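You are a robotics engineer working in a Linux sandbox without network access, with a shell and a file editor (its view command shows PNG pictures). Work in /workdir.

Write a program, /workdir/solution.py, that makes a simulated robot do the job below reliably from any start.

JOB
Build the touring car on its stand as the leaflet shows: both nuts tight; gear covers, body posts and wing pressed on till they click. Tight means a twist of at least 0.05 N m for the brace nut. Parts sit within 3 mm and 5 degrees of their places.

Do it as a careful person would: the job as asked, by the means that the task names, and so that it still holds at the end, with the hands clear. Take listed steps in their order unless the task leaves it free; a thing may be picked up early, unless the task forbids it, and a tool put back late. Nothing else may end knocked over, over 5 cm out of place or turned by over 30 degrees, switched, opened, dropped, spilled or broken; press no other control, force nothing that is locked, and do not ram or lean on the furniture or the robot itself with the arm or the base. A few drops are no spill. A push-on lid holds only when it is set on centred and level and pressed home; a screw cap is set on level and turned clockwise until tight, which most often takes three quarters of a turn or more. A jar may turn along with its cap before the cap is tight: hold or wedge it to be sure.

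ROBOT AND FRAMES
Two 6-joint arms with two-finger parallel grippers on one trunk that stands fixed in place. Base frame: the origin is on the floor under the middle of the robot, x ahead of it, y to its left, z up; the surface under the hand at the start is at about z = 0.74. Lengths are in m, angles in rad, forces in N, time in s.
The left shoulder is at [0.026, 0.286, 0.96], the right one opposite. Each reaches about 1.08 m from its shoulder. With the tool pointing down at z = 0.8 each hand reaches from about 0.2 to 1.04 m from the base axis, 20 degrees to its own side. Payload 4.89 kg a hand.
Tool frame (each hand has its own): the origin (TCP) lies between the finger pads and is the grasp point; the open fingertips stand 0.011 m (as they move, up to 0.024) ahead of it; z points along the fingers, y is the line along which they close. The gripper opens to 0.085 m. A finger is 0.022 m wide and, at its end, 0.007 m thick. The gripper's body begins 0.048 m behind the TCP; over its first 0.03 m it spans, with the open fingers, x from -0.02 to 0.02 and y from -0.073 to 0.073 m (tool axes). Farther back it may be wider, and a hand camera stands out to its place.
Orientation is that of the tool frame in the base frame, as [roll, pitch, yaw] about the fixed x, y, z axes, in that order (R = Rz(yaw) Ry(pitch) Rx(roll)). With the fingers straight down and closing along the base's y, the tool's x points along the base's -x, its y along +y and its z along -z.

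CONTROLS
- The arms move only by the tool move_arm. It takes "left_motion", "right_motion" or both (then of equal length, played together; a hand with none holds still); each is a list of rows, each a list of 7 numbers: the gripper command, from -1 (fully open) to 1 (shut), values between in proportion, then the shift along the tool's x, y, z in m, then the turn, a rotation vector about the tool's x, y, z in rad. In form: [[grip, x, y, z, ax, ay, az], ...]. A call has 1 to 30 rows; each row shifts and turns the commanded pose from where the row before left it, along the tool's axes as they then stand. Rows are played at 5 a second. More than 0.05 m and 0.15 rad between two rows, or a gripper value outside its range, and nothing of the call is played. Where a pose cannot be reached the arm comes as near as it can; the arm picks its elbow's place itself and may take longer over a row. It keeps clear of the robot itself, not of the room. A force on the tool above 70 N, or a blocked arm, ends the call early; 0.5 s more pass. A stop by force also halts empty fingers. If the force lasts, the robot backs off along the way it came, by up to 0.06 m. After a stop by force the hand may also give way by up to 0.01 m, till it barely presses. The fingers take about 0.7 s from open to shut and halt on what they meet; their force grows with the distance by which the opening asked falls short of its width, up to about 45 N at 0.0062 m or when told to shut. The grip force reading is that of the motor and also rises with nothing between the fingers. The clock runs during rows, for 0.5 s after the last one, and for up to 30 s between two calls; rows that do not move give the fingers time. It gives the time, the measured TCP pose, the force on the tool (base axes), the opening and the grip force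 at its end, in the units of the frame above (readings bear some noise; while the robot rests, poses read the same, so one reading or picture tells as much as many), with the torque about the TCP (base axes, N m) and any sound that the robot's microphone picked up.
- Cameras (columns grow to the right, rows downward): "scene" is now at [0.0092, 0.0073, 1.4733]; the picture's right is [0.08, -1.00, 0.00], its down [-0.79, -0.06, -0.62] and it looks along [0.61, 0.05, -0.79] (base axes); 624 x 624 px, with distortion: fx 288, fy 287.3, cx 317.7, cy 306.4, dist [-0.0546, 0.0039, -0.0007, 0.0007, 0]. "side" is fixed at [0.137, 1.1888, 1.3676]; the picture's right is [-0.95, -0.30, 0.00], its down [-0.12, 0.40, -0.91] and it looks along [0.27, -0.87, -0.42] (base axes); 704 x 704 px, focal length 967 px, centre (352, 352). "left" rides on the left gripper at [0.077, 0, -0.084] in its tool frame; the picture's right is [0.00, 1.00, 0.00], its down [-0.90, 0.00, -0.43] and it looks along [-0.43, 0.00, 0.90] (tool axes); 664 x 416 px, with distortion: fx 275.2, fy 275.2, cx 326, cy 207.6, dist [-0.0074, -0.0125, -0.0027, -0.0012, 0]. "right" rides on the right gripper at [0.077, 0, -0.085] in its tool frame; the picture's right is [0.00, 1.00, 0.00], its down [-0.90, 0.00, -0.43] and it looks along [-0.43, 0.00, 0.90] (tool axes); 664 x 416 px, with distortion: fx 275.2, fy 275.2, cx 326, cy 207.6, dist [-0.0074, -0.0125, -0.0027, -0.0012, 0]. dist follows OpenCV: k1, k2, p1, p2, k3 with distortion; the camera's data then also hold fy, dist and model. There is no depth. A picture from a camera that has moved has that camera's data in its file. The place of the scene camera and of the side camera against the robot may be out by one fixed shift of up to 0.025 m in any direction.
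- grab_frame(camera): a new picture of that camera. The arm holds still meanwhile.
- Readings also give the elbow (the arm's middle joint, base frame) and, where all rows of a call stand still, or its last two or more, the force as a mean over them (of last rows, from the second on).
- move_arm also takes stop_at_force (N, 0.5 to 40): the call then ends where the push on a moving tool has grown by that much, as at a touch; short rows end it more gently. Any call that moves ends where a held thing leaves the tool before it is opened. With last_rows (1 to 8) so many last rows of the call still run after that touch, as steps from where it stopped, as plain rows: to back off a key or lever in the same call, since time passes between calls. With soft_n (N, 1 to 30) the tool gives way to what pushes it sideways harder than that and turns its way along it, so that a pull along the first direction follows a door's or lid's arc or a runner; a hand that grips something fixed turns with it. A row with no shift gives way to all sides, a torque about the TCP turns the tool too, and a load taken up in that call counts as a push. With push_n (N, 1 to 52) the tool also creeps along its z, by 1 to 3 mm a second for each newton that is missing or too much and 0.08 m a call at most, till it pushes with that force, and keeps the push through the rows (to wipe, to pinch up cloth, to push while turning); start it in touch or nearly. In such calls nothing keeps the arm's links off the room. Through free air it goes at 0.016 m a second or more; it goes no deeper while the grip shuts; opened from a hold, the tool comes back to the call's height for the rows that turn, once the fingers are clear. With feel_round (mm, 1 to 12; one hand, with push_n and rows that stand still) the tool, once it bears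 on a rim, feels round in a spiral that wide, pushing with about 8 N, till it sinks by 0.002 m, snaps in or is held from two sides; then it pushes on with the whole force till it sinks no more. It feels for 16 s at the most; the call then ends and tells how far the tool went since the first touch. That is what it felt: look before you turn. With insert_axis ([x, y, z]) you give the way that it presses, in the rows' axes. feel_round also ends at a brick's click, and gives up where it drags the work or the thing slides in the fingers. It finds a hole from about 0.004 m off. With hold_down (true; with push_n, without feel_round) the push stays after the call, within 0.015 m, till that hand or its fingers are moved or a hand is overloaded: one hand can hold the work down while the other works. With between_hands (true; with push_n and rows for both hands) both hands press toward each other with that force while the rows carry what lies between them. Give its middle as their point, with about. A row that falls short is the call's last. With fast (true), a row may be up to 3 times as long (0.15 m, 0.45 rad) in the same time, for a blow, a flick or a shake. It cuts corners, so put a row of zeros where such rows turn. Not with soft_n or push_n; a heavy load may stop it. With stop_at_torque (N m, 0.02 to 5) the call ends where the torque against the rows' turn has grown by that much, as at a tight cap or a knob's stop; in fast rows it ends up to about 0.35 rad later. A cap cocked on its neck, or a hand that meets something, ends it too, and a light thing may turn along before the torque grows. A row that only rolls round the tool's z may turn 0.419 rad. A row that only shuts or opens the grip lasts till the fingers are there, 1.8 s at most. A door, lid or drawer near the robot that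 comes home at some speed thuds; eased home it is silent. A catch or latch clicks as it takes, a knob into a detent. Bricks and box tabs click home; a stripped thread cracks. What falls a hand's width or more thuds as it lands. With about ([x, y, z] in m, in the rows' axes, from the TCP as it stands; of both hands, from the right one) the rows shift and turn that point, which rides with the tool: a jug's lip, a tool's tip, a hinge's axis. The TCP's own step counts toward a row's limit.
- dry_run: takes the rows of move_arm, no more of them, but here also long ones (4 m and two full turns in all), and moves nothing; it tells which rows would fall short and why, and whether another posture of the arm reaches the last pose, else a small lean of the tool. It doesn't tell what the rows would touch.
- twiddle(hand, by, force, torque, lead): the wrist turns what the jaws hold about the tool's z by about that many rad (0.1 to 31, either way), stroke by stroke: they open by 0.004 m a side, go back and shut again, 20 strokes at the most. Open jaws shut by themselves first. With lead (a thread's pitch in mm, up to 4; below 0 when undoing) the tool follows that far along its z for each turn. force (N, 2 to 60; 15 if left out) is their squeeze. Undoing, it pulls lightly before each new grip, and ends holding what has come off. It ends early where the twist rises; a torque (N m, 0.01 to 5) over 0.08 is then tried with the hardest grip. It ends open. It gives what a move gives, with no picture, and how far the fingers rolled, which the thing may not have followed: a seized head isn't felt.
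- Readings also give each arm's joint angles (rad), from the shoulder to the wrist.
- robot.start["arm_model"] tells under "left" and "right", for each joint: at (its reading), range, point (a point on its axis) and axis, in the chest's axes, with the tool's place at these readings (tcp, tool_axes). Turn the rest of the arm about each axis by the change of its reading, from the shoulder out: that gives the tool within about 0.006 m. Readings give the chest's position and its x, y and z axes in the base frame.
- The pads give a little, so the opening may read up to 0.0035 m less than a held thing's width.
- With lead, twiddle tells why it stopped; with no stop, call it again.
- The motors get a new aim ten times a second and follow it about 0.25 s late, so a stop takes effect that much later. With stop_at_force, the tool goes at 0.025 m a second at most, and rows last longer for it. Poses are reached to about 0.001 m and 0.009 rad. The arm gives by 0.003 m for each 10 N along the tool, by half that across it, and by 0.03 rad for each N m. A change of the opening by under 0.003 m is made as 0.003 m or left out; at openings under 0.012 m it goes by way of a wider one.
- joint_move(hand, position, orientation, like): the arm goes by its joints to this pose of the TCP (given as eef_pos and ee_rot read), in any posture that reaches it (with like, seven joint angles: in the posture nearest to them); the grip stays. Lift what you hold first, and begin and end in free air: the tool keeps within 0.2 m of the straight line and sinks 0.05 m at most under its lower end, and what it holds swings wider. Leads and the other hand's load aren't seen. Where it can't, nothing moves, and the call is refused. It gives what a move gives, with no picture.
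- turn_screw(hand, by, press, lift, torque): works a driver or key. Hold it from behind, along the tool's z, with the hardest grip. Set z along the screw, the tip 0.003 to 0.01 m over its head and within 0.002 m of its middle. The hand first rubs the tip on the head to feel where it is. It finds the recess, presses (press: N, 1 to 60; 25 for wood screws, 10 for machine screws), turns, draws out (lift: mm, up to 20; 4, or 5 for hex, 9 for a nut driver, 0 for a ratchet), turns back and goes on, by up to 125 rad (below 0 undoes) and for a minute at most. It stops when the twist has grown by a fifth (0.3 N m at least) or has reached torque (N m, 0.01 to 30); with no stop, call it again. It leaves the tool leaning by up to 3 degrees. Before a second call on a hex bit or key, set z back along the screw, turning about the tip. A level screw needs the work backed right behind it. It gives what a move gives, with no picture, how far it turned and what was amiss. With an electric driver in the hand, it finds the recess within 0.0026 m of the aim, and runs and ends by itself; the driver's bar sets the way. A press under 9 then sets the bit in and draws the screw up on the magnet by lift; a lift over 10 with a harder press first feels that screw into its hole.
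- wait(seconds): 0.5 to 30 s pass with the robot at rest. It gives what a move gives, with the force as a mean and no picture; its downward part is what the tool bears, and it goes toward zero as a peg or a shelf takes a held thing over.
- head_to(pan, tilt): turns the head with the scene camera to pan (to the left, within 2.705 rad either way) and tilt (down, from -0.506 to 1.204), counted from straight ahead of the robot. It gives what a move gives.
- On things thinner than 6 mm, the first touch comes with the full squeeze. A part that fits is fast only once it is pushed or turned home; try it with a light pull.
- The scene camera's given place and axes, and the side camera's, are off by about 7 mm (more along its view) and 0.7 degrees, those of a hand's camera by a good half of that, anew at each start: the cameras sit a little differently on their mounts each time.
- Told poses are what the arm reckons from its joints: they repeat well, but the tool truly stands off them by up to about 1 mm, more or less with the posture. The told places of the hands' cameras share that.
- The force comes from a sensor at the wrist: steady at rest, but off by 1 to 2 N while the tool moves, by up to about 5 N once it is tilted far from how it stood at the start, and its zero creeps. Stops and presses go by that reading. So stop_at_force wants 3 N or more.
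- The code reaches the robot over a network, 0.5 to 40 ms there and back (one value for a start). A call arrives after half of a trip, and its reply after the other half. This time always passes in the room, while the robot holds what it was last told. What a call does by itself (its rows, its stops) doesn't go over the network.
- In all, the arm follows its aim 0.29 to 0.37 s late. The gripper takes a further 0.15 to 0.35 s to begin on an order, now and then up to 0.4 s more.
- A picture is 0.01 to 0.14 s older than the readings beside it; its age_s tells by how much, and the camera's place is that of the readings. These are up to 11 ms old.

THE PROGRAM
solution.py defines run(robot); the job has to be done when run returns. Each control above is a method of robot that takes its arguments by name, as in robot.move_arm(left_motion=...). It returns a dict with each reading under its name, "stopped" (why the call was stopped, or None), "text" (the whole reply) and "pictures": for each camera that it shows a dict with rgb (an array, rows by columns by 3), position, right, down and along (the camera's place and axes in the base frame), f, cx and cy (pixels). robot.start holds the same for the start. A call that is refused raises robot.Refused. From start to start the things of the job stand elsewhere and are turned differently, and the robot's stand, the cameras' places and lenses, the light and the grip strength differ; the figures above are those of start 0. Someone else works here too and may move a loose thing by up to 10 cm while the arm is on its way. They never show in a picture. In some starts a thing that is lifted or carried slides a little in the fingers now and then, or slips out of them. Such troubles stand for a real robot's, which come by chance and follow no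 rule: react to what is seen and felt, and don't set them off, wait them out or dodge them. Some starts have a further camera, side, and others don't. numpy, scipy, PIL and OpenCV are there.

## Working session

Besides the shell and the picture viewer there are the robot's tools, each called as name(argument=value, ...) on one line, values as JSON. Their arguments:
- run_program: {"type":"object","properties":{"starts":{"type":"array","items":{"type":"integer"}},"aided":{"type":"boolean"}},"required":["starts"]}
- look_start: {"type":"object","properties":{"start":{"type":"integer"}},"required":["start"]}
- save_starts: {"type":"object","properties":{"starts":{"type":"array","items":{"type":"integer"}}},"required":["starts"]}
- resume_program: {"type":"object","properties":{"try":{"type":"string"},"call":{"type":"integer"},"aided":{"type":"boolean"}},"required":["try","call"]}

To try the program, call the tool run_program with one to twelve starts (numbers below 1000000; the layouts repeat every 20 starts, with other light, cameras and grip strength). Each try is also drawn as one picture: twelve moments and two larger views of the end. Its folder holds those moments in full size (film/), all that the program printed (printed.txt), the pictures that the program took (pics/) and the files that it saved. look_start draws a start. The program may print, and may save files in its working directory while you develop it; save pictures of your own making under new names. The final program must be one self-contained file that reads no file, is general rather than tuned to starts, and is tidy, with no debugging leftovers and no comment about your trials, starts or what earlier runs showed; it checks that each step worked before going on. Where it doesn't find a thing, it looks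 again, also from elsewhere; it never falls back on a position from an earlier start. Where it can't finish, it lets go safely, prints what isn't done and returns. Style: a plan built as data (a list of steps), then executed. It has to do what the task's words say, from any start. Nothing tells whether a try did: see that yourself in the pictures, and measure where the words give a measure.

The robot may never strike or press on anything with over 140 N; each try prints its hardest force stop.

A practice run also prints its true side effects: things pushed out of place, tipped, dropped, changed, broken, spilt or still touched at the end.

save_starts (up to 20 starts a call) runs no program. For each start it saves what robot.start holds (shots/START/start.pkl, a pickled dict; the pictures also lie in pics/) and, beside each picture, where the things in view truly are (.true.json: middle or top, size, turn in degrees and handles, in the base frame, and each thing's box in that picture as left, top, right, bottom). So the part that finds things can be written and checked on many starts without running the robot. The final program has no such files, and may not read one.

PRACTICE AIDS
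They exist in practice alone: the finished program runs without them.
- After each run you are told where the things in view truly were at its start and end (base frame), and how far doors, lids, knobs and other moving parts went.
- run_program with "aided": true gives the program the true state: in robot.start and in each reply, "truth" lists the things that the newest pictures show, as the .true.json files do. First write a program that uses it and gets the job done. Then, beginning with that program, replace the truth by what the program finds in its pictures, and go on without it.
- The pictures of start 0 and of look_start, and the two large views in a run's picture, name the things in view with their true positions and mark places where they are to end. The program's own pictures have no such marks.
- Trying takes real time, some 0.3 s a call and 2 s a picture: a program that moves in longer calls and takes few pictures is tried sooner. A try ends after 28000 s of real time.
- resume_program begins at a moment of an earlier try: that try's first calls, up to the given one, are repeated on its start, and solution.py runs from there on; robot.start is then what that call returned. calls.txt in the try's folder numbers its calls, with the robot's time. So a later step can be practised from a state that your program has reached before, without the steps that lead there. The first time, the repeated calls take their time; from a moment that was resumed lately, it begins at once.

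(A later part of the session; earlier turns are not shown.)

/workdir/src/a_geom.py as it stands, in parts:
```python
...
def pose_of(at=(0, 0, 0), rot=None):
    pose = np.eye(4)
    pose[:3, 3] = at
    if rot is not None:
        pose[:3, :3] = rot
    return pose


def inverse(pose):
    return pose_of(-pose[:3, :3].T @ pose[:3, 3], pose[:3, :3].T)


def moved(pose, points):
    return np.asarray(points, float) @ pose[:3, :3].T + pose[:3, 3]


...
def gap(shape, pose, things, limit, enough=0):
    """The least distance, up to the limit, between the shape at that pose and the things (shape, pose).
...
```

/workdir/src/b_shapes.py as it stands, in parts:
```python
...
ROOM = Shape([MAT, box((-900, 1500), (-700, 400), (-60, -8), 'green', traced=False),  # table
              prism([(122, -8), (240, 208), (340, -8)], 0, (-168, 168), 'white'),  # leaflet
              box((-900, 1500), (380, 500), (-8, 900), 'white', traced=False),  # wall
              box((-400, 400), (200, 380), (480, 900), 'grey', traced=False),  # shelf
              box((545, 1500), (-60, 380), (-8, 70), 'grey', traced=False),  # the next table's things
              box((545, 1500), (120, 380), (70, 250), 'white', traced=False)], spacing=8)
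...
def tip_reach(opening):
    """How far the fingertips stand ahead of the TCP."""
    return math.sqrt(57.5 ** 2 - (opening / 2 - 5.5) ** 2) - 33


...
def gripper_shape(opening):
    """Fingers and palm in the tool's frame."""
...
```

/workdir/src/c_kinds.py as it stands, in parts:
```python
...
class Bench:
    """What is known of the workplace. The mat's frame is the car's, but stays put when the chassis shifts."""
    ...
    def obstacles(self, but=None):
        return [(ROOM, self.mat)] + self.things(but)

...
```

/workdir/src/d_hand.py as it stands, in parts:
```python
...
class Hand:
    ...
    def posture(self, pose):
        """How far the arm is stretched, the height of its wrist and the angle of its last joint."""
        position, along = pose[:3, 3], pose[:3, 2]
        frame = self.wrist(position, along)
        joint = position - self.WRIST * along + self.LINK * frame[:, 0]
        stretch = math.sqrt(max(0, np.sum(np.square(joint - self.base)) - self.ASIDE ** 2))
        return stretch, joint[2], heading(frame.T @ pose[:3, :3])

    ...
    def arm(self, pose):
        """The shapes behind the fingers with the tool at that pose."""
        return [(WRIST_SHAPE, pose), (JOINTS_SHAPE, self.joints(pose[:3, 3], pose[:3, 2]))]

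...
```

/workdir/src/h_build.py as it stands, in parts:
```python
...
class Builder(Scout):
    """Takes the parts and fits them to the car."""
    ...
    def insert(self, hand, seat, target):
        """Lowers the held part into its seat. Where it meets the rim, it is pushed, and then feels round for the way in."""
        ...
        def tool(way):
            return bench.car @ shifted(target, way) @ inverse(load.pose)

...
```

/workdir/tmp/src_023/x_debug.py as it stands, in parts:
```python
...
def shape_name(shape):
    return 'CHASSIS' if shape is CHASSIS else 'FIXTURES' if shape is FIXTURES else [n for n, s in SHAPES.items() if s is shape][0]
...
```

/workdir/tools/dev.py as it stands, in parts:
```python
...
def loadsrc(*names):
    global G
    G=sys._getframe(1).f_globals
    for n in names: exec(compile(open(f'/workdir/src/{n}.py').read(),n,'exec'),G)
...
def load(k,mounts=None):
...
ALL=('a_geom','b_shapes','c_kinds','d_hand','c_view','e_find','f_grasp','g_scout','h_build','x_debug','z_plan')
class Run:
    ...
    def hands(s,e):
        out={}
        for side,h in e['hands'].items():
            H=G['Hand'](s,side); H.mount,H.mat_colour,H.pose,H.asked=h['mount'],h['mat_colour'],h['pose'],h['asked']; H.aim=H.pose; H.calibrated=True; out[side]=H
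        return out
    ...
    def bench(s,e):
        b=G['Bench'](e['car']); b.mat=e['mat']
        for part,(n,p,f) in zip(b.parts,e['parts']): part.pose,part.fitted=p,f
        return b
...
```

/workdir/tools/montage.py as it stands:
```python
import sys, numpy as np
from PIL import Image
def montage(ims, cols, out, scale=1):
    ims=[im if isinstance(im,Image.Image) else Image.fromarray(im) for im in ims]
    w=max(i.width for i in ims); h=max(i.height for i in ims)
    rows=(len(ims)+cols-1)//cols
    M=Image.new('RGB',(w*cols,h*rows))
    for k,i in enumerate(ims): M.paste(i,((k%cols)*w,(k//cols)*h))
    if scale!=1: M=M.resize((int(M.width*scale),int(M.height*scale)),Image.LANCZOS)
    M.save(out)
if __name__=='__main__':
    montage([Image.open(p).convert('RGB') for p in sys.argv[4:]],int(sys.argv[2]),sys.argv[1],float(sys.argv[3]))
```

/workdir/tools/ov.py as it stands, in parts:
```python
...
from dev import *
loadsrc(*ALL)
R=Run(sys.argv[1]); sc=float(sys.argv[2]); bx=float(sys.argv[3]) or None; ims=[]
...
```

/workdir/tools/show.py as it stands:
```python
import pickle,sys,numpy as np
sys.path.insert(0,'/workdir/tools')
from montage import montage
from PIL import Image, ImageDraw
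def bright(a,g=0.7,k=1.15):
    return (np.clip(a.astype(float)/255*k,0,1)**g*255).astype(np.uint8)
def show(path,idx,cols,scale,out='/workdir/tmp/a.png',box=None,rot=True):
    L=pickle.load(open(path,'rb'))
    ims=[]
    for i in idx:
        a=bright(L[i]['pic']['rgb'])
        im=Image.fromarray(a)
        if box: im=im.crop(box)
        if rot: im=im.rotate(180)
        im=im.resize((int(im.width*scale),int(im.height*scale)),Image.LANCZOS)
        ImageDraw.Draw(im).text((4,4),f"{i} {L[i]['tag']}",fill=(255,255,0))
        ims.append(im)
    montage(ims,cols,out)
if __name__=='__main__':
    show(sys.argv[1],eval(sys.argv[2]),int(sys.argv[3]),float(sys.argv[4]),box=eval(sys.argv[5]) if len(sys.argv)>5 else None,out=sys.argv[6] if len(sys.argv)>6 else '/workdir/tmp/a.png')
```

run_program(starts=[600,700,706,714,713,718,719,701,710,709])

```text
start 600: the program ran to its end; ended at 1998 s after 847 calls; force stops 0; side effects: none; picture: runs/026_start600/film.png
truly, at the start (base frame, m): drive battery middle [0.435, 0.382, 0.757], turned -90.0 degrees; battery brace middle [0.408, 0.295, 0.759], turned 144.0 degrees; receiver middle [0.573, 0.195, 0.756], turned -167.0 degrees; steering servo middle [0.455, 0.095, 0.764], turned -114.0 degrees; speed control middle [0.413, 0.142, 0.758], turned 163.0 degrees; drive motor middle [0.434, -0.041, 0.765], turned -90.0 degrees; wheel axle middle [0.632, 0.333, 0.778], turned -90.0 degrees; wheel axle middle [0.632, -0.151, 0.778], turned -90.0 degrees; drive shaft middle [0.434, -0.176, 0.769], turned -90.0 degrees; top deck middle [0.502, 0.092, 0.762], turned -90.0 degrees; foam bumper middle [0.499, 0.324, 0.756], turned 0.0 degrees; brace nut middle [0.352, 0.43, 0.748], turned -33.0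 degrees; brace nut middle [0.668, -0.321, 0.746], turned -15.0 degrees; gear cover middle [0.508, 0.421, 0.755], turned -62.0 degrees; gear cover middle [0.612, -0.294, 0.751], turned -163.0 degrees; body post middle [0.657, 0.453, 0.754], turned 172.0 degrees
truly, at the end (base frame, m): drive battery middle [0.596, 0.077, 0.779], turned 89.0 degrees; battery brace middle [0.597, 0.077, 0.795], turned 89.0 degrees; receiver middle [0.597, 0.148, 0.778], turned -91.0 degrees; steering servo middle [0.665, 0.15, 0.786], turned -90.0 degrees; speed control middle [0.665, 0.108, 0.78], turned -91.0 degrees; drive motor middle [0.658, 0.056, 0.79], turned -91.0 degrees; wheel axle middle [0.633, 0.191, 0.79], turned -91.0 degrees; wheel axle middle [0.631, -0.009, 0.79], turned -91.0 degrees; drive shaft middle [0.632, 0.091, 0.79], turned -91.0 degrees; top deck middle [0.632, 0.092, 0.817], turned 89.0 degrees; foam bumper middle [0.634, 0.246, 0.778], turned -90.0 degrees; brace nut middle [0.597, 0.124, 0.799], turned -87.0 degrees; brace nut middle [0.596, 0.032, 0.799], turned -159.0 degrees; gear cover middle [0.633, 0.192, 0.801], turned -91.0 degrees; gear cover middle [0.631, -0.008, 0.801], turned 89.0 degrees; body post middle [0.634, 0.223, 0.83], turned 21.0 degrees
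Trying again: the nut slipped out of the fingers.
Trying again: the fingers did not close well on the bumper.
The car is built.

start 700: the program ran to its end; ended at 1907 s after 817 calls; force stops 0; side effects: none; picture: runs/026_start700/film.png
truly, at the start (base frame, m): drive battery middle [0.435, 0.382, 0.757], turned -90.0 degrees; battery brace middle [0.408, 0.295, 0.759], turned 144.0 degrees; receiver middle [0.573, 0.195, 0.756], turned -167.0 degrees; steering servo middle [0.455, 0.095, 0.764], turned -114.0 degrees; speed control middle [0.413, 0.142, 0.758], turned 163.0 degrees; drive motor middle [0.434, -0.041, 0.765], turned -90.0 degrees; wheel axle middle [0.632, 0.333, 0.778], turned -90.0 degrees; wheel axle middle [0.632, -0.151, 0.778], turned -90.0 degrees; drive shaft middle [0.434, -0.176, 0.769], turned -90.0 degrees; top deck middle [0.502, 0.092, 0.762], turned -90.0 degrees; foam bumper middle [0.499, 0.324, 0.756], turned 0.0 degrees; brace nut middle [0.352, 0.43, 0.748], turned -33.0 degrees; brace nut middle [0.668, -0.321, 0.746], turned -15.0 degrees; gear cover middle [0.508, 0.421, 0.755], turned -62.0 degrees; gear cover middle [0.612, -0.294, 0.751], turned -163.0 degrees; body post middle [0.657, 0.453, 0.754], turned 172.0 degrees
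truly, at the end (base frame, m): drive battery middle [0.597, 0.076, 0.779], turned 90.0 degrees; battery brace middle [0.598, 0.076, 0.795], turned 90.0 degrees; receiver middle [0.596, 0.146, 0.778], turned 90.0 degrees; steering servo middle [0.664, 0.15, 0.786], turned -90.0 degrees; speed control middle [0.664, 0.108, 0.78], turned -90.0 degrees; drive motor middle [0.659, 0.055, 0.79], turned -90.0 degrees; wheel axle middle [0.631, 0.19, 0.79], turned -90.0 degrees; wheel axle middle [0.633, -0.01, 0.79], turned -90.0 degrees; drive shaft middle [0.632, 0.09, 0.79], turned -90.0 degrees; top deck middle [0.632, 0.09, 0.817], turned 90.0 degrees; foam bumper middle [0.631, 0.245, 0.778], turned -90.0 degrees; brace nut middle [0.597, 0.122, 0.799], turned 56.0 degrees; brace nut middle [0.597, 0.03, 0.799], turned -156.0 degrees; gear cover middle [0.631, 0.19, 0.801], turned -90.0 degrees; gear cover middle [0.633, -0.01, 0.801], turned 90.0 degrees; body post middle [0.631, 0.221, 0.83], turned 124.0 degrees
The car is built.

start 706: the program ran to its end; ended at 1981 s after 847 calls; force stops 0; side effects: none; picture: runs/026_start706/film.png
truly, at the start (base frame, m): drive battery middle [0.485, 0.232, 0.757], turned -90.0 degrees; battery brace middle [0.485, 0.107, 0.762], turned -90.0 degrees; receiver middle [0.624, 0.083, 0.756], turned 77.0 degrees; steering servo middle [0.457, -0.042, 0.764], turned 39.0 degrees; speed control middle [0.508, -0.125, 0.758], turned -146.0 degrees; drive motor middle [0.484, -0.191, 0.765], turned -90.0 degrees; wheel axle middle [0.682, 0.183, 0.778], turned -90.0 degrees; wheel axle middle [0.682, -0.301, 0.778], turned -90.0 degrees; drive shaft middle [0.484, -0.326, 0.769], turned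 -90.0 degrees; top deck middle [0.552, -0.058, 0.762], turned -90.0 degrees; foam bumper middle [0.55, 0.174, 0.756], turned 0.0 degrees; brace nut middle [0.433, 0.321, 0.746], turned -22.0 degrees; brace nut middle [0.688, -0.431, 0.748], turned 80.0 degrees; gear cover middle [0.791, 0.269, 0.752], turned 115.0 degrees; gear cover middle [0.743, -0.371, 0.755], turned 8.0 degrees; body post middle [0.419, 0.247, 0.746], turned -168.0 degrees
truly, at the end (base frame, m): drive battery middle [0.646, -0.071, 0.779], turned 90.0 degrees; battery brace middle [0.647, -0.071, 0.795], turned 90.0 degrees; receiver middle [0.646, 0.0, 0.778], turned 89.0 degrees; steering servo middle [0.714, 0.003, 0.786], turned -90.0 degrees; speed control middle [0.715, -0.04, 0.78], turned -90.0 degrees; drive motor middle [0.708, -0.091, 0.79], turned -90.0 degrees; wheel axle middle [0.681, 0.043, 0.79], turned -90.0 degrees; wheel axle middle [0.682, -0.157, 0.79], turned -90.0 degrees; drive shaft middle [0.681, -0.057, 0.79], turned -90.0 degrees; top deck middle [0.681, -0.057, 0.817], turned 90.0 degrees; foam bumper middle [0.681, 0.098, 0.778], turned -89.0 degrees; brace nut middle [0.647, -0.117, 0.799], turned 69.0 degrees; brace nut middle [0.647, -0.025, 0.799], turned 82.0 degrees; gear cover middle [0.681, 0.043, 0.801], turned 90.0 degrees; gear cover middle [0.682, -0.157, 0.801], turned -90.0 degrees; body post middle [0.681, 0.074, 0.83], turned 167.0 degrees
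The car is built.

start 714: the program ran to its end; ended at 1938 s after 794 calls; force stops 0; side effects: none; picture: runs/026_start714/film.png
truly, at the start (base frame, m): drive battery middle [0.535, 0.182, 0.757], turned -90.0 degrees; battery brace middle [0.557, 0.036, 0.758], turned 106.0 degrees; receiver middle [0.653, -0.195, 0.756], turned 100.0 degrees; steering servo middle [0.518, -0.149, 0.764], turned 26.0 degrees; speed control middle [0.64, 0.037, 0.758], turned -82.0 degrees; drive motor middle [0.534, -0.241, 0.765], turned -90.0 degrees; wheel axle middle [0.732, 0.133, 0.778], turned -90.0 degrees; wheel axle middle [0.687, -0.338, 0.778], turned 89.0 degrees; drive shaft middle [0.534, -0.376, 0.769], turned -90.0 degrees; top deck middle [0.602, -0.108, 0.762], turned -90.0 degrees; foam bumper middle [0.59, 0.165, 0.756], turned 161.0 degrees; brace nut middle [0.584, 0.247, 0.754], turned -143.0 degrees; brace nut middle [0.706, -0.531, 0.746], turned 2.0 degrees; gear cover middle [0.768, 0.255, 0.755], turned -38.0 degrees; gear cover middle [0.77, -0.528, 0.747], turned 152.0 degrees; body post middle [0.472, 0.256, 0.746], turned -154.0 degrees
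truly, at the end (base frame, m): drive battery middle [0.696, -0.122, 0.779], turned 89.0 degrees; battery brace middle [0.697, -0.122, 0.795], turned -91.0 degrees; receiver middle [0.698, -0.052, 0.778], turned -91.0 degrees; steering servo middle [0.765, -0.049, 0.786], turned -91.0 degrees; speed control middle [0.765, -0.092, 0.78], turned -91.0 degrees; drive motor middle [0.758, -0.143, 0.79], turned -91.0 degrees; wheel axle middle [0.734, -0.008, 0.79], turned -92.0 degrees; wheel axle middle [0.73, -0.208, 0.79], turned 89.0 degrees; drive shaft middle [0.733, -0.108, 0.79], turned -91.0 degrees; top deck middle [0.732, -0.108, 0.817], turned 89.0 degrees; foam bumper middle [0.59, 0.165, 0.756], turned 161.0 degrees; brace nut middle [0.698, -0.075, 0.799], turned 41.0 degrees; brace nut middle [0.696, -0.167, 0.799], turned -174.0 degrees; gear cover middle [0.733, -0.008, 0.801], turned 89.0 degrees; gear cover middle [0.731, -0.208, 0.801], turned 89.0 degrees; body post middle [0.601, 0.045, 0.755], turned 0.0 degrees
Trying again: the nut is no longer where it was.
Trying again: the left hand met something on its way down.
Trying again: the fingers met something at the post.
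Trying again: the fingers met something at the post.
Trying again: the fingers met something at the post.
Trying again: the fingers met something at the post.
Trying again: the fingers met something at the post.
Trying again: the fingers met something at the post.
Trying again: the fingers met something at the post.
Trying again: the fingers met something at the post.
Trying again: the fingers met something at the post.
Trying again: the fingers met something at the post.
Trying again: the fingers met something at the post.
Stopped: it has failed too often. Not done: body posts, wing, bumper.

start 713: the program ran to its end; ended at 2068 s after 904 calls; force stops 0; side effects: none; picture: runs/026_start713/film.png
truly, at the start (base frame, m): drive battery middle [0.535, 0.332, 0.757], turned -90.0 degrees; battery brace middle [0.535, 0.207, 0.762], turned -90.0 degrees; receiver middle [0.745, 0.218, 0.756], turned 157.0 degrees; steering servo middle [0.507, 0.053, 0.764], turned 114.0 degrees; speed control middle [0.562, 0.055, 0.758], turned 7.0 degrees; drive motor middle [0.534, -0.091, 0.765], turned -90.0 degrees; wheel axle middle [0.732, 0.283, 0.778], turned -90.0 degrees; wheel axle middle [0.732, -0.201, 0.778], turned -90.0 degrees; drive shaft middle [0.534, -0.226, 0.769], turned -90.0 degrees; top deck middle [0.602, 0.042, 0.762], turned -90.0 degrees; foam bumper middle [0.6, 0.274, 0.756], turned 0.0 degrees; brace nut middle [0.77, 0.443, 0.746], turned 173.0 degrees; brace nut middle [0.787, -0.357, 0.746], turned -7.0 degrees; gear cover middle [0.835, 0.391, 0.752], turned 74.0 degrees; gear cover middle [0.723, -0.269, 0.755], turned -2.0 degrees; body post middle [0.465, 0.2, 0.747], turned 43.0 degrees
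truly, at the end (base frame, m): drive battery middle [0.697, 0.026, 0.779], turned 91.0 degrees; battery brace middle [0.697, 0.025, 0.795], turned 90.0 degrees; receiver middle [0.697, 0.096, 0.778], turned -89.0 degrees; steering servo middle [0.764, 0.1, 0.786], turned -89.0 degrees; speed control middle [0.765, 0.057, 0.78], turned 91.0 degrees; drive motor middle [0.759, 0.006, 0.79], turned -89.0 degrees; wheel axle middle [0.73, 0.14, 0.79], turned -89.0 degrees; wheel axle middle [0.734, -0.06, 0.79], turned -89.0 degrees; drive shaft middle [0.732, 0.04, 0.79], turned -89.0 degrees; top deck middle [0.732, 0.04, 0.817], turned 91.0 degrees; foam bumper middle [0.73, 0.195, 0.778], turned -89.0 degrees; brace nut middle [0.697, 0.072, 0.799], turned 2.0 degrees; brace nut middle [0.698, -0.02, 0.799], turned -153.0 degrees; gear cover middle [0.731, 0.14, 0.801], turned 91.0 degrees; gear cover middle [0.733, -0.06, 0.801], turned -90.0 degrees; body post middle [0.73, 0.171, 0.83], turned 144.0 degrees
Trying again: the nut slipped out of the fingers.
The car is built.

start 718: the program ran to its end; ended at 2075 s after 867 calls; force stops 0; side effects: none; picture: runs/026_start718/film.png
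truly, at the start (base frame, m): drive battery middle [0.435, 0.382, 0.757], turned -90.0 degrees; battery brace middle [0.411, 0.232, 0.754], turned 53.0 degrees; receiver middle [0.588, -0.068, 0.756], turned -49.0 degrees; steering servo middle [0.546, 0.14, 0.764], turned -103.0 degrees; speed control middle [0.435, 0.04, 0.758], turned -90.0 degrees; drive motor middle [0.434, -0.041, 0.765], turned -90.0 degrees; wheel axle middle [0.632, 0.333, 0.778], turned -90.0 degrees; wheel axle middle [0.632, -0.151, 0.778], turned -90.0 degrees; drive shaft middle [0.434, -0.176, 0.769], turned -90.0 degrees; top deck middle [0.502, 0.092, 0.762], turned -90.0 degrees; foam bumper middle [0.5, 0.324, 0.756], turned 0.0 degrees; brace nut middle [0.387, 0.465, 0.746], turned 73.0 degrees; brace nut middle [0.677, -0.318, 0.746], turned -128.0 degrees; gear cover middle [0.642, 0.433, 0.755], turned 53.0 degrees; gear cover middle [0.472, -0.309, 0.747], turned -7.0 degrees; body post middle [0.541, 0.438, 0.754], turned 101.0 degrees
truly, at the end (base frame, m): drive battery middle [0.597, 0.079, 0.779], turned 91.0 degrees; battery brace middle [0.597, 0.078, 0.795], turned 91.0 degrees; receiver middle [0.596, 0.149, 0.778], turned 90.0 degrees; steering servo middle [0.664, 0.153, 0.786], turned -89.0 degrees; speed control middle [0.665, 0.11, 0.78], turned -89.0 degrees; drive motor middle [0.66, 0.059, 0.79], turned -89.0 degrees; wheel axle middle [0.63, 0.193, 0.79], turned -89.0 degrees; wheel axle middle [0.633, -0.007, 0.79], turned -89.0 degrees; drive shaft middle [0.632, 0.093, 0.79], turned -90.0 degrees; top deck middle [0.632, 0.093, 0.817], turned 91.0 degrees; foam bumper middle [0.63, 0.248, 0.778], turned -88.0 degrees; brace nut middle [0.597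, 0.125, 0.799], turned -6.0 degrees; brace nut middle [0.598, 0.033, 0.799], turned 83.0 degrees; gear cover middle [0.631, 0.193, 0.801], turned 91.0 degrees; gear cover middle [0.633, -0.007, 0.801], turned -90.0 degrees; body post middle [0.63, 0.224, 0.83], turned 147.0 degrees
Trying again: the motor slipped out of the fingers.
Trying again: the cover is no longer where it was.
The car is built.

start 719: the program ran to its end; ended at 2192 s after 951 calls; force stops 0; side effects: none; picture: runs/026_start719/film.png
truly, at the start (base frame, m): drive battery middle [0.478, 0.32, 0.757], turned 97.0 degrees; battery brace middle [0.593, -0.027, 0.754], turned 79.0 degrees; receiver middle [0.672, 0.218, 0.756], turned -170.0 degrees; steering servo middle [0.476, 0.217, 0.764], turned -41.0 degrees; speed control middle [0.46, 0.119, 0.758], turned -9.0 degrees; drive motor middle [0.486, -0.091, 0.765], turned -90.0 degrees; wheel axle middle [0.682, 0.283, 0.778], turned -90.0 degrees; wheel axle middle [0.699, -0.201, 0.778], turned -90.0 degrees; drive shaft middle [0.484, -0.226, 0.769], turned -90.0 degrees; top deck middle [0.552, 0.042, 0.762], turned -90.0 degrees; foam bumper middle [0.55, 0.322, 0.756], turned 152.0 degrees; brace nut middle [0.427, 0.322, 0.746], turned -27.0 degrees; brace nut middle [0.616, -0.377, 0.746], turned -169.0 degrees; gear cover middle [0.677, 0.41, 0.754], turned 177.0 degrees; gear cover middle [0.744, -0.35, 0.751], turned 125.0 degrees; body post middle [0.741, 0.419, 0.746], turned 76.0 degrees
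truly, at the end (base frame, m): drive battery middle [0.648, 0.027, 0.779], turned -90.0 degrees; battery brace middle [0.647, 0.027, 0.795], turned -90.0 degrees; receiver middle [0.647, 0.097, 0.778], turned 90.0 degrees; steering servo middle [0.715, 0.101, 0.786], turned -89.0 degrees; speed control middle [0.715, 0.058, 0.78], turned 90.0 degrees; drive motor middle [0.71, 0.007, 0.79], turned -90.0 degrees; wheel axle middle [0.683, 0.141, 0.79], turned -90.0 degrees; wheel axle middle [0.683, -0.059, 0.79], turned -90.0 degrees; drive shaft middle [0.683, 0.041, 0.79], turned -90.0 degrees; top deck middle [0.683, 0.041, 0.817], turned 90.0 degrees; foam bumper middle [0.681, 0.196, 0.778], turned -90.0 degrees; brace nut middle [0.647, 0.073, 0.799], turned 76.0 degrees; brace nut middle [0.648, -0.019, 0.799], turned -98.0 degrees; gear cover middle [0.682, 0.141, 0.801], turned -90.0 degrees; gear cover middle [0.683, -0.059, 0.801], turned 90.0 degrees; body post middle [0.682, 0.172, 0.83], turned -144.0 degrees
Trying again: the nut slipped out of the fingers.
Trying again: the nut slipped out of the fingers.
The car is built.

start 701: the program ran to its end; ended at 1908 s after 847 calls; force stops 0; side effects: none; picture: runs/026_start701/film.png
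truly, at the start (base frame, m): drive battery middle [0.535, 0.182, 0.757], turned -90.0 degrees; battery brace middle [0.505, 0.079, 0.757], turned 174.0 degrees; receiver middle [0.666, -0.043, 0.756], turned 162.0 degrees; steering servo middle [0.544, -0.116, 0.764], turned 77.0 degrees; speed control middle [0.55, -0.169, 0.758], turned 148.0 degrees; drive motor middle [0.534, -0.241, 0.765], turned -90.0 degrees; wheel axle middle [0.732, 0.133, 0.778], turned -90.0 degrees; wheel axle middle [0.732, -0.351, 0.778], turned -90.0 degrees; drive shaft middle [0.534, -0.376, 0.769], turned -90.0 degrees; top deck middle [0.602, -0.108, 0.762], turned -90.0 degrees; foam bumper middle [0.599, 0.124, 0.756], turned 0.0 degrees; brace nut middle [0.476, 0.129, 0.746], turned -18.0 degrees; brace nut middle [0.598, -0.526, 0.746], turned 50.0 degrees; gear cover middle [0.837, 0.264, 0.751], turned -178.0 degrees; gear cover middle [0.662, -0.484, 0.752], turned -159.0 degrees; body post middle [0.637, 0.246, 0.754], turned 155.0 degrees
truly, at the end (base frame, m): drive battery middle [0.697, -0.123, 0.779], turned 91.0 degrees; battery brace middle [0.697, -0.123, 0.795], turned 90.0 degrees; receiver middle [0.696, -0.052, 0.778], turned -90.0 degrees; steering servo middle [0.765, -0.048, 0.786], turned -90.0 degrees; speed control middle [0.765, -0.092, 0.78], turned -91.0 degrees; drive motor middle [0.758, -0.143, 0.79], turned -90.0 degrees; wheel axle middle [0.732, -0.009, 0.79], turned -90.0 degrees; wheel axle middle [0.733, -0.209, 0.79], turned -90.0 degrees; drive shaft middle [0.732, -0.109, 0.79], turned -90.0 degrees; top deck middle [0.732, -0.108, 0.817], turned 90.0 degrees; foam bumper middle [0.731, 0.046, 0.778], turned -90.0 degrees;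 brace nut middle [0.697, -0.077, 0.799], turned 96.0 degrees; brace nut middle [0.697, -0.169, 0.799], turned -122.0 degrees; gear cover middle [0.731, -0.008, 0.801], turned -90.0 degrees; gear cover middle [0.732, -0.208, 0.801], turned 90.0 degrees; body post middle [0.731, 0.023, 0.83], turned 36.0 degrees
Trying again: the battery is no longer where it was.
The car is built.

start 710: the program ran to its end; ended at 1892 s after 813 calls; force stops 0; side effects: none; picture: runs/026_start710/film.png
truly, at the start (base frame, m): drive battery middle [0.585, 0.232, 0.757], turned -90.0 degrees; battery brace middle [0.587, 0.037, 0.759], turned 74.0 degrees; receiver middle [0.69, -0.038, 0.756], turned -10.0 degrees; steering servo middle [0.702, 0.065, 0.764], turned 173.0 degrees; speed control middle [0.576, -0.064, 0.758], turned 82.0 degrees; drive motor middle [0.584, -0.191, 0.765], turned -90.0 degrees; wheel axle middle [0.782, 0.183, 0.778], turned -90.0 degrees; wheel axle middle [0.782, -0.301, 0.778], turned -90.0 degrees; drive shaft middle [0.584, -0.326, 0.769], turned -90.0 degrees; top deck middle [0.652, -0.058, 0.762], turned -90.0 degrees; foam bumper middle [0.682, 0.26, 0.756], turned 112.0 degrees; brace nut middle [0.521, 0.149, 0.746], turned 50.0 degrees; brace nut middle [0.796, -0.476, 0.746], turned 147.0 degrees; gear cover middle [0.891, 0.309, 0.751], turned 82.0 degrees; gear cover middle [0.727, -0.483, 0.747], turned -88.0 degrees; body post middle [0.715, 0.326, 0.747], turned -17.0 degrees
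truly, at the end (base frame, m): drive battery middle [0.747, -0.072, 0.779], turned 91.0 degrees; battery brace middle [0.748, -0.073, 0.795], turned -89.0 degrees; receiver middle [0.747, -0.002, 0.778], turned 92.0 degrees; steering servo middle [0.814, 0.002, 0.786], turned -89.0 degrees; speed control middle [0.814, -0.041, 0.78], turned 91.0 degrees; drive motor middle [0.809, -0.093, 0.79], turned -89.0 degrees; wheel axle middle [0.781, 0.042, 0.79], turned -89.0 degrees; wheel axle middle [0.783, -0.158, 0.79], turned -89.0 degrees; drive shaft middle [0.782, -0.057, 0.79], turned -89.0 degrees; top deck middle [0.783, -0.058, 0.817], turned 91.0 degrees; foam bumper middle [0.78, 0.097, 0.778], turned -89.0 degrees; brace nut middle [0.747, -0.026, 0.799], turned 97.0 degrees; brace nut middle [0.748, -0.118, 0.799], turned -88.0 degrees; gear cover middle [0.781, 0.042, 0.801], turned 91.0 degrees; gear cover middle [0.783, -0.158, 0.801], turned 90.0 degrees; body post middle [0.78, 0.073, 0.83], turned -75.0 degrees
The car is built.

start 709: the program ran to its end; ended at 1943 s after 812 calls; force stops 0; side effects: none; picture: runs/026_start709/film.png
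truly, at the start (base frame, m): drive battery middle [0.646, 0.311, 0.757], turned -110.0 degrees; battery brace middle [0.62, 0.09, 0.759], turned 58.0 degrees; receiver middle [0.777, 0.119, 0.756], turned 21.0 degrees; steering servo middle [0.747, -0.073, 0.764], turned -161.0 degrees; speed control middle [0.659, -0.055, 0.758], turned -116.0 degrees; drive motor middle [0.634, -0.141, 0.765], turned -90.0 degrees; wheel axle middle [0.832, 0.233, 0.778], turned -90.0 degrees; wheel axle middle [0.832, -0.251, 0.778], turned -90.0 degrees; drive shaft middle [0.634, -0.276, 0.769], turned -90.0 degrees; top deck middle [0.702, -0.008, 0.762], turned -90.0 degrees; foam bumper middle [0.7, 0.224, 0.756], turned 0.0 degrees; brace nut middle [0.812, 0.369, 0.746], turned -22.0 degrees; brace nut middle [0.741, -0.382, 0.748], turned -154.0 degrees; gear cover middle [0.882, 0.314, 0.755], turned -90.0 degrees; gear cover middle [0.803, -0.324, 0.755], turned -176.0 degrees; body post middle [0.922, 0.316, 0.754], turned -90.0 degrees
truly, at the end (base frame, m): drive battery middle [0.797, -0.022, 0.779], turned 90.0 degrees; battery brace middle [0.797, -0.022, 0.795], turned -90.0 degrees; receiver middle [0.798, 0.049, 0.778], turned 89.0 degrees; steering servo middle [0.865, 0.052, 0.786], turned -90.0 degrees; speed control middle [0.865, 0.009, 0.78], turned -91.0 degrees; drive motor middle [0.858, -0.042, 0.79], turned -90.0 degrees; wheel axle middle [0.832, 0.092, 0.79], turned -90.0 degrees; wheel axle middle [0.832, -0.108, 0.79], turned -91.0 degrees; drive shaft middle [0.832, -0.007, 0.79], turned -90.0 degrees; top deck middle [0.832, -0.007, 0.817], turned -90.0 degrees; foam bumper middle [0.833, 0.147, 0.778], turned -90.0 degrees; brace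 nut middle [0.797, 0.025, 0.799], turned -75.0 degrees; brace nut middle [0.797, -0.067, 0.799], turned -47.0 degrees; gear cover middle [0.833, 0.093, 0.801], turned -90.0 degrees; gear cover middle [0.831, -0.107, 0.801], turned 89.0 degrees; body post middle [0.833, 0.123, 0.83], turned 124.0 degrees
The car is built.
```

```bash
cd /workdir && n=$(grep -n ' post (' runs/026_start714/notes.txt | head -1 | cut -d: -f1); sed -n "$n,\$p" runs/026_start714/notes.txt | sed 's/the force on the tool changed.*got)/force)/' | cut -c1-170 | head -60
```

```text
 596  1504 post (-131 0 65.7)
 606  1527   located post 0.73 ([-364.1 -260.9 -0.7] 90 -64) (3.07 0.00)
 606  1527   move left aside c6.1 w13+12/10 tip[-5.0 0.0 22.4] lean 0/0 pull 0
 611  1540     before grasp (([-0.2 -0.2 -0.0] 0.71 0.64 0.73) ([-0.2 -0.2 -0.0] 0.71 0.64 0.74))
 615  1546     gripped 12.8 of 13.0 off [-0.4 0.2 -0.2] [0.1 -0.1 0.2] [0.4 -0.3 0.1]
 617  1552     edge [64.1 -39.8 0.0] [64.1 -39.8 1.6]
 619  1553     load ([-0.1 -0.1 0.0] 0.00)
 622  1563     load ([-0.4 0.0 -0.0] 0.00)
 627  1572     laid ([-153.6 -133.3 8.1] 90 59)
 627  1572 post (-131 0 65.7)
 635  1586   located post 0.78 ([-153.6 -132.3 7.0] 90 90) (1.12 0.00)
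 635  1586   move left aside c6.6 w13+12/10 tip[2.1 0.0 10.8] lean 45/45 pull 0
 639  1598     before grasp (([-0.1 -0.1 -0.2] 0.75 0.56 0.88) ([-0.1 -0.1 -0.2] 0.75 0.56 0.88))
 641  1600     left (stopped in row 3 (left hand): force) [0.1 -2.2 0.5]
 641  1600 !! Trying again: the fingers met something at the post.
 642  1602 post (-131 0 65.7)
 648  1614   located post 0.76 ([-153.5 -132.1 6.9] 90 90) (0.17 0.00)
 648  1614   move left aside c6.6 w13+12/10 tip[2.1 0.0 10.8] lean 45/45 pull 0
 653  1628     before grasp (([0.2 -0.1 0.3] 1.36 0.56 0.64) ([0.3 5.5 -1.0] 1.49 0.53 0.66))
 655  1630     left (stopped in row 3 (left hand): force) [-2.1 -2.6 1.0]
 655  1630 !! Trying again: the fingers met something at the post.
 656  1632 post (-131 0 65.7)
 663  1646   located post 0.77 ([-153.5 -132.2 6.8] 90 90) (0.18 0.01)
 663  1646   move left aside c6.6 w13+12/10 tip[2.1 0.0 10.8] lean 45/45 pull 0
 667  1658     before grasp (([-0.2 -0.0 -0.4] 0.21 0.62 0.90) ([-0.2 -0.0 -0.4] 0.21 0.62 0.90))
 669  1660     left (stopped in row 3 (left hand): force) [-0.2 -2.5 1.1]
 669  1660 !! Trying again: the fingers met something at the post.
 670  1662 post (-131 0 65.7)
 676  1674   located post 0.75 ([-153.7 -132.1 6.8] 90 90) (0.16 0.01)
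 676  1674   move left seat c6.6 w13+12/8 tip[2.1 0.0 10.8] lean 45/45 pull 0
 681  1688     before grasp (([0.3 -0.3 0.4] 0.96 0.56 0.68) ([0.4 5.4 -0.9] 0.92 0.53 0.71))
 683  1690     left (stopped in row 3 (left hand): force) [-1.1 -2.7 0.8]
 683  1690 !! Trying again: the fingers met something at the post.
 684  1692 post (-131 0 65.7)
 691  1706   located post 0.77 ([-153.5 -132.2 7.2] 90 90) (0.36 0.01)
 691  1706   move left seat c6.6 w13+12/8 tip[2.1 0.0 10.8] lean 45/45 pull 0
 695  1719     before grasp (([0.3 -0.4 0.1] 0.58 0.57 0.65) ([0.4 2.8 -0.7] 1.25 0.53 0.68))
 697  1721     left (stopped in row 3 (left hand): force) [-0.4 -2.3 0.9]
 697  1721 !! Trying again: the fingers met something at the post.
 698  1723 post (-131 0 65.7)
 705  1738   located post 0.74 ([-153.7 -132.2 7.1] 90 90) (0.15 0.01)
 705  1738   move left seat c6.6 w13+12/8 tip[2.1 0.0 10.8] lean 45/45 pull 0
 709  1750     before grasp (([-0.1 0.1 -0.4] 0.17 0.53 0.90) ([-0.1 0.1 -0.4] 0.17 0.53 0.90))
 711  1752     left (stopped in row 3 (left hand): force) [0.9 -2.2 0.4]
 711  1752 !! Trying again: the fingers met something at the post.
 712  1753 post (-131 0 65.7)
 718  1766   located post 0.76 ([-153.8 -132.1 6.8] 90 90) (0.37 0.00)
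 718  1766   move left seat c6.6 w13+12/8 tip[2.1 0.0 10.8] lean 45/45 pull 0
 723  1780     before grasp (([0.2 -0.0 0.3] 0.97 0.55 0.67) ([0.3 4.1 -0.6] 1.35 0.53 0.69))
 725  1782     left (stopped in row 3 (left hand): force) [-0.5 -2.1 0.7]
 725  1782 !! Trying again: the fingers met something at the post.
 726  1784 post (-131 0 65.7)
 733  1799   located post 0.78 ([-153.7 -132.1 7.5] 90 90) (0.67 0.00)
 733  1799   move left seat c6.6 w13+12/8 tip[2.1 0.0 10.8] lean 45/45 pull 0
 737  1811     before grasp (([-0.3 -0.4 -0.4] 0.18 0.60 0.90) ([-0.3 -0.4 -0.4] 0.18 0.60 0.90))
 739  1813     left (stopped in row 3 (left hand): force) [0.1 -1.8 -0.1]
 739  1813 !! Trying again: the fingers met something at the post.
 740  1814 post (-131 0 65.7)
 746  1827   located post 0.76 ([-153.8 -132.2 7.0] 90 90) (0.51 0.00)
 746  1827   move left seat c6.6 w13+12/8 tip[2.1 0.0 10.8] lean 45/45 pull 0
```

```bash
cd /workdir && cat tools/ov.py | head -30; cat > tmp/c714.py <<'E'
import sys; sys.path.insert(0,'/workdir/tools')
from dev import *
loadsrc(*ALL)
L=pickle.load(open('runs/026_start714/log.pkl','rb'))
class R: start=L['start']
for call in (639,653):
    e=[e for e in L['log'] if e['call']==call][0]
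    B=Builder(R); B.bench=bench=Bench(e['car']); bench.mat=e['mat']
    for p,(n,pose,f) in zip(bench.parts,e['parts']): p.pose,p.fitted=pose,f
    h=B.hands[0]; tool=e['hands']['left']['pose']
    print(call,e['tag'],np.round(inverse(bench.mat)@tool,2),h.posture(tool))
    part=min((p for p in bench.parts if p.kind.name=='post'),key=lambda p:np.linalg.norm(p.pose[:3,3]-tool[:3,3]))
    for d in (0,8,12,26):
        t=tool@pose_of(d*Z)
        print(d,[(nm,sorted((round(gap(s,at,[th],40),1),shape_name(th[0]) if th[0] is not ROOM else 'ROOM') for th in bench.obstacles(but=part))[:2]) for nm,(s,at) in zip(('wrist','joints','grip'),h.arm(t)+[(gripper_shape(25),t)])])
E
sed -i 's/^loadsrc(\*ALL)/loadsrc(*ALL)/' tmp/c714.py; OMP_NUM_THREADS=1 python tmp/c714.py
```

```text
# ov.py run scale box call[:items]...
import sys; sys.path.insert(0,'/workdir/tools')
from dev import *
loadsrc(*ALL)
R=Run(sys.argv[1]); sc=float(sys.argv[2]); bx=float(sys.argv[3]) or None; ims=[]
for a in sys.argv[4:]:
    c,_,it=a.partition(':'); e=[e for e in R.log if e['call']==int(c)][-1]; items=R.items(e)
    items=[items[int(k)] for k in it.split(',') if k!='n'] if it else items[:1]
    for v in R.views(e)[:6]: ims.append(overlay(v,items,sc,bx,text=f"{c} {e['tag']} {v.hand.side}"))
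n=max(1,int(1400//ims[0].width)); W,H=ims[0].size; out=Image.new('RGB',(W*min(n,len(ims)),H*-(-len(ims)//n)))
for k,im in enumerate(ims): out.paste(im,(k%n*W,k//n*H))
out.save('/workdir/tmp/a.png')
639 grasp post [[  -0.71    0.     -0.71 -122.83]
 [  -0.      1.      0.01 -132.36]
 [   0.71    0.     -0.71   44.27]
 [   0.      0.      0.      1.  ]] (693.000604814592, np.float64(1014.2502660956218), 0.7562138095346442)
0 [('wrist', [(np.float64(26.6), 'axle'), (40, 'CHASSIS')]), ('joints', [(40, 'CHASSIS'), (40, 'FIXTURES')]), ('grip', [(np.float64(4.2), 'axle'), (np.float64(19.4), 'ROOM')])]
8 [('wrist', [(np.float64(19.1), 'axle'), (40, 'CHASSIS')]), ('joints', [(40, 'CHASSIS'), (40, 'FIXTURES')]), ('grip', [(np.float64(4.3), 'axle'), (np.float64(13.7), 'ROOM')])]
12 [('wrist', [(np.float64(17.1), 'axle'), (40, 'CHASSIS')]), ('joints', [(40, 'CHASSIS'), (40, 'FIXTURES')]), ('grip', [(np.float64(4.2), 'axle'), (np.float64(10.9), 'ROOM')])]
26 [('wrist', [(np.float64(13.8), 'axle'), (40, 'CHASSIS')]), ('joints', [(40, 'CHASSIS'), (40, 'FIXTURES')]), ('grip', [(np.float64(1.0), 'ROOM'), (np.float64(4.2), 'axle')])]
653 grasp post [[   0.71   -0.01   -0.71 -123.73]
 [  -0.     -1.      0.01 -131.66]
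 [  -0.71   -0.     -0.71   44.97]
 [   0.      0.      0.      1.  ]] (692.5229273464205, np.float64(1014.3760935183915), -2.3809728771692726)
0 [('wrist', [(np.float64(26.6), 'axle'), (np.float64(33.4), 'ROOM')]), ('joints', [(40, 'CHASSIS'), (40, 'FIXTURES')]), ('grip', [(np.float64(3.9), 'axle'), (np.float64(20.1), 'ROOM')])]
8 [('wrist', [(np.float64(19.1), 'axle'), (np.float64(27.7), 'ROOM')]), ('joints', [(40, 'CHASSIS'), (40, 'FIXTURES')]), ('grip', [(np.float64(3.9), 'axle'), (np.float64(14.5), 'ROOM')])]
12 [('wrist', [(np.float64(17.1), 'axle'), (np.float64(24.9), 'ROOM')]), ('joints', [(40, 'CHASSIS'), (40, 'FIXTURES')]), ('grip', [(np.float64(3.8), 'axle'), (np.float64(11.6), 'ROOM')])]
26 [('wrist', [(np.float64(13.3), 'axle'), (np.float64(15.0), 'ROOM')]), ('joints', [(40, 'CHASSIS'), (40, 'FIXTURES')]), ('grip', [(np.float64(1.8), 'ROOM'), (np.float64(3.9), 'axle')])]
```

```bash
cd /workdir && python tools/ov.py 026_start714 1 0 639 653 && echo ok
```

```text
ok
```

View /workdir/tmp/a.png

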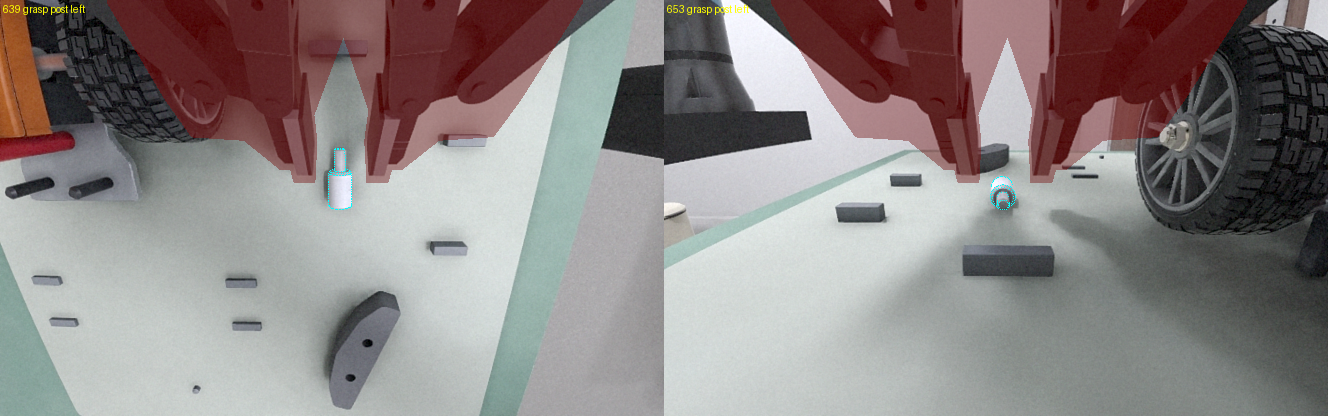

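```bash
cd /workdir && f=$(ls shots/0/pics/*scene*.true.json | head -1); python - <<E
import json
d=json.load(open('$f'))
d=d if isinstance(d,list) else d.get('things',d)
for t in d:
    if 'axle' in str(t): print(t); break
E
cat > tmp/g714.py <<'E'
import sys; sys.path.insert(0,'/workdir/tools')
from dev import *
loadsrc(*ALL)
L=pickle.load(open('runs/026_start714/log.pkl','rb'))
for call in (639,653):
    e=[e for e in L['log'] if e['call']==call][0]
    tool=e['hands']['left']['pose']
    for d in (0,4,8,12):
        t=tool@pose_of(d*Z); loc=inverse(t)@e['car']
        print(call,d,'hub in tool',moved(loc,[-100,-82,41.6]), 'hand',e['hands']['left']['asked'])
print(tip_reach(25),[s.corners[:,1:].round(1)[::2].tolist() for s in gripper_shape(25).solids[:3]])
E
OMP_NUM_THREADS=1 python tmp/g714.py; python - <<'E'
from PIL import Image
import glob,os
fs=sorted(glob.glob('/workdir/runs/026_start714/film/*.png')); print(fs)
E
```

```text
{'name': 'wheel axle', 'centre': [0.632, 0.333, 0.778], 'size': [0.061, 0.166, 0.061], 'yaw': -90.0, 'tilt': 3, 'foot_top_z': [0.746, 0.81], 'box': [211, 256, 242, 304]}
639 0 hub in tool [-17.03  51.18 -13.26] hand 25.0
639 4 hub in tool [-17.03  51.18 -17.26] hand 25.0
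639 8 hub in tool [-17.03  51.18 -21.26] hand 25.0
639 12 hub in tool [-17.03  51.18 -25.26] hand 25.0
653 0 hub in tool [ 17.93 -50.6  -13.26] hand 25.0
653 4 hub in tool [ 17.93 -50.6  -17.26] hand 25.0
653 8 hub in tool [ 17.93 -50.6  -21.26] hand 25.0
653 12 hub in tool [ 17.93 -50.6  -25.26] hand 25.0
24.072322539038133 [[[12.5, -13.4], [20.0, -13.4], [12.5, -13.4], [20.0, -13.4]], [[20.0, 18.1], [25.5, 18.1], [44.5, -18.9], [20.0, -18.9]], [[12.5, -13.4], [44.5, -16.9], [44.5, -30.9], [42.0, -75.0], [0.0, -75.0], [0.0, -48.0]]]
['/workdir/runs/026_start714/film/00_0s.png', '/workdir/runs/026_start714/film/01_53s.png', '/workdir/runs/026_start714/film/02_97s.png', '/workdir/runs/026_start714/film/03_156s.png', '/workdir/runs/026_start714/film/04_223s.png', '/workdir/runs/026_start714/film/05_374s.png', '/workdir/runs/026_start714/film/06_641s.png', '/workdir/runs/026_start714/film/07_928s.png', '/workdir/runs/026_start714/film/08_1271s.png', '/workdir/runs/026_start714/film/09_1485s.png', '/workdir/runs/026_start714/film/10_1734s.png', '/workdir/runs/026_start714/film/11_1938s.png']
```

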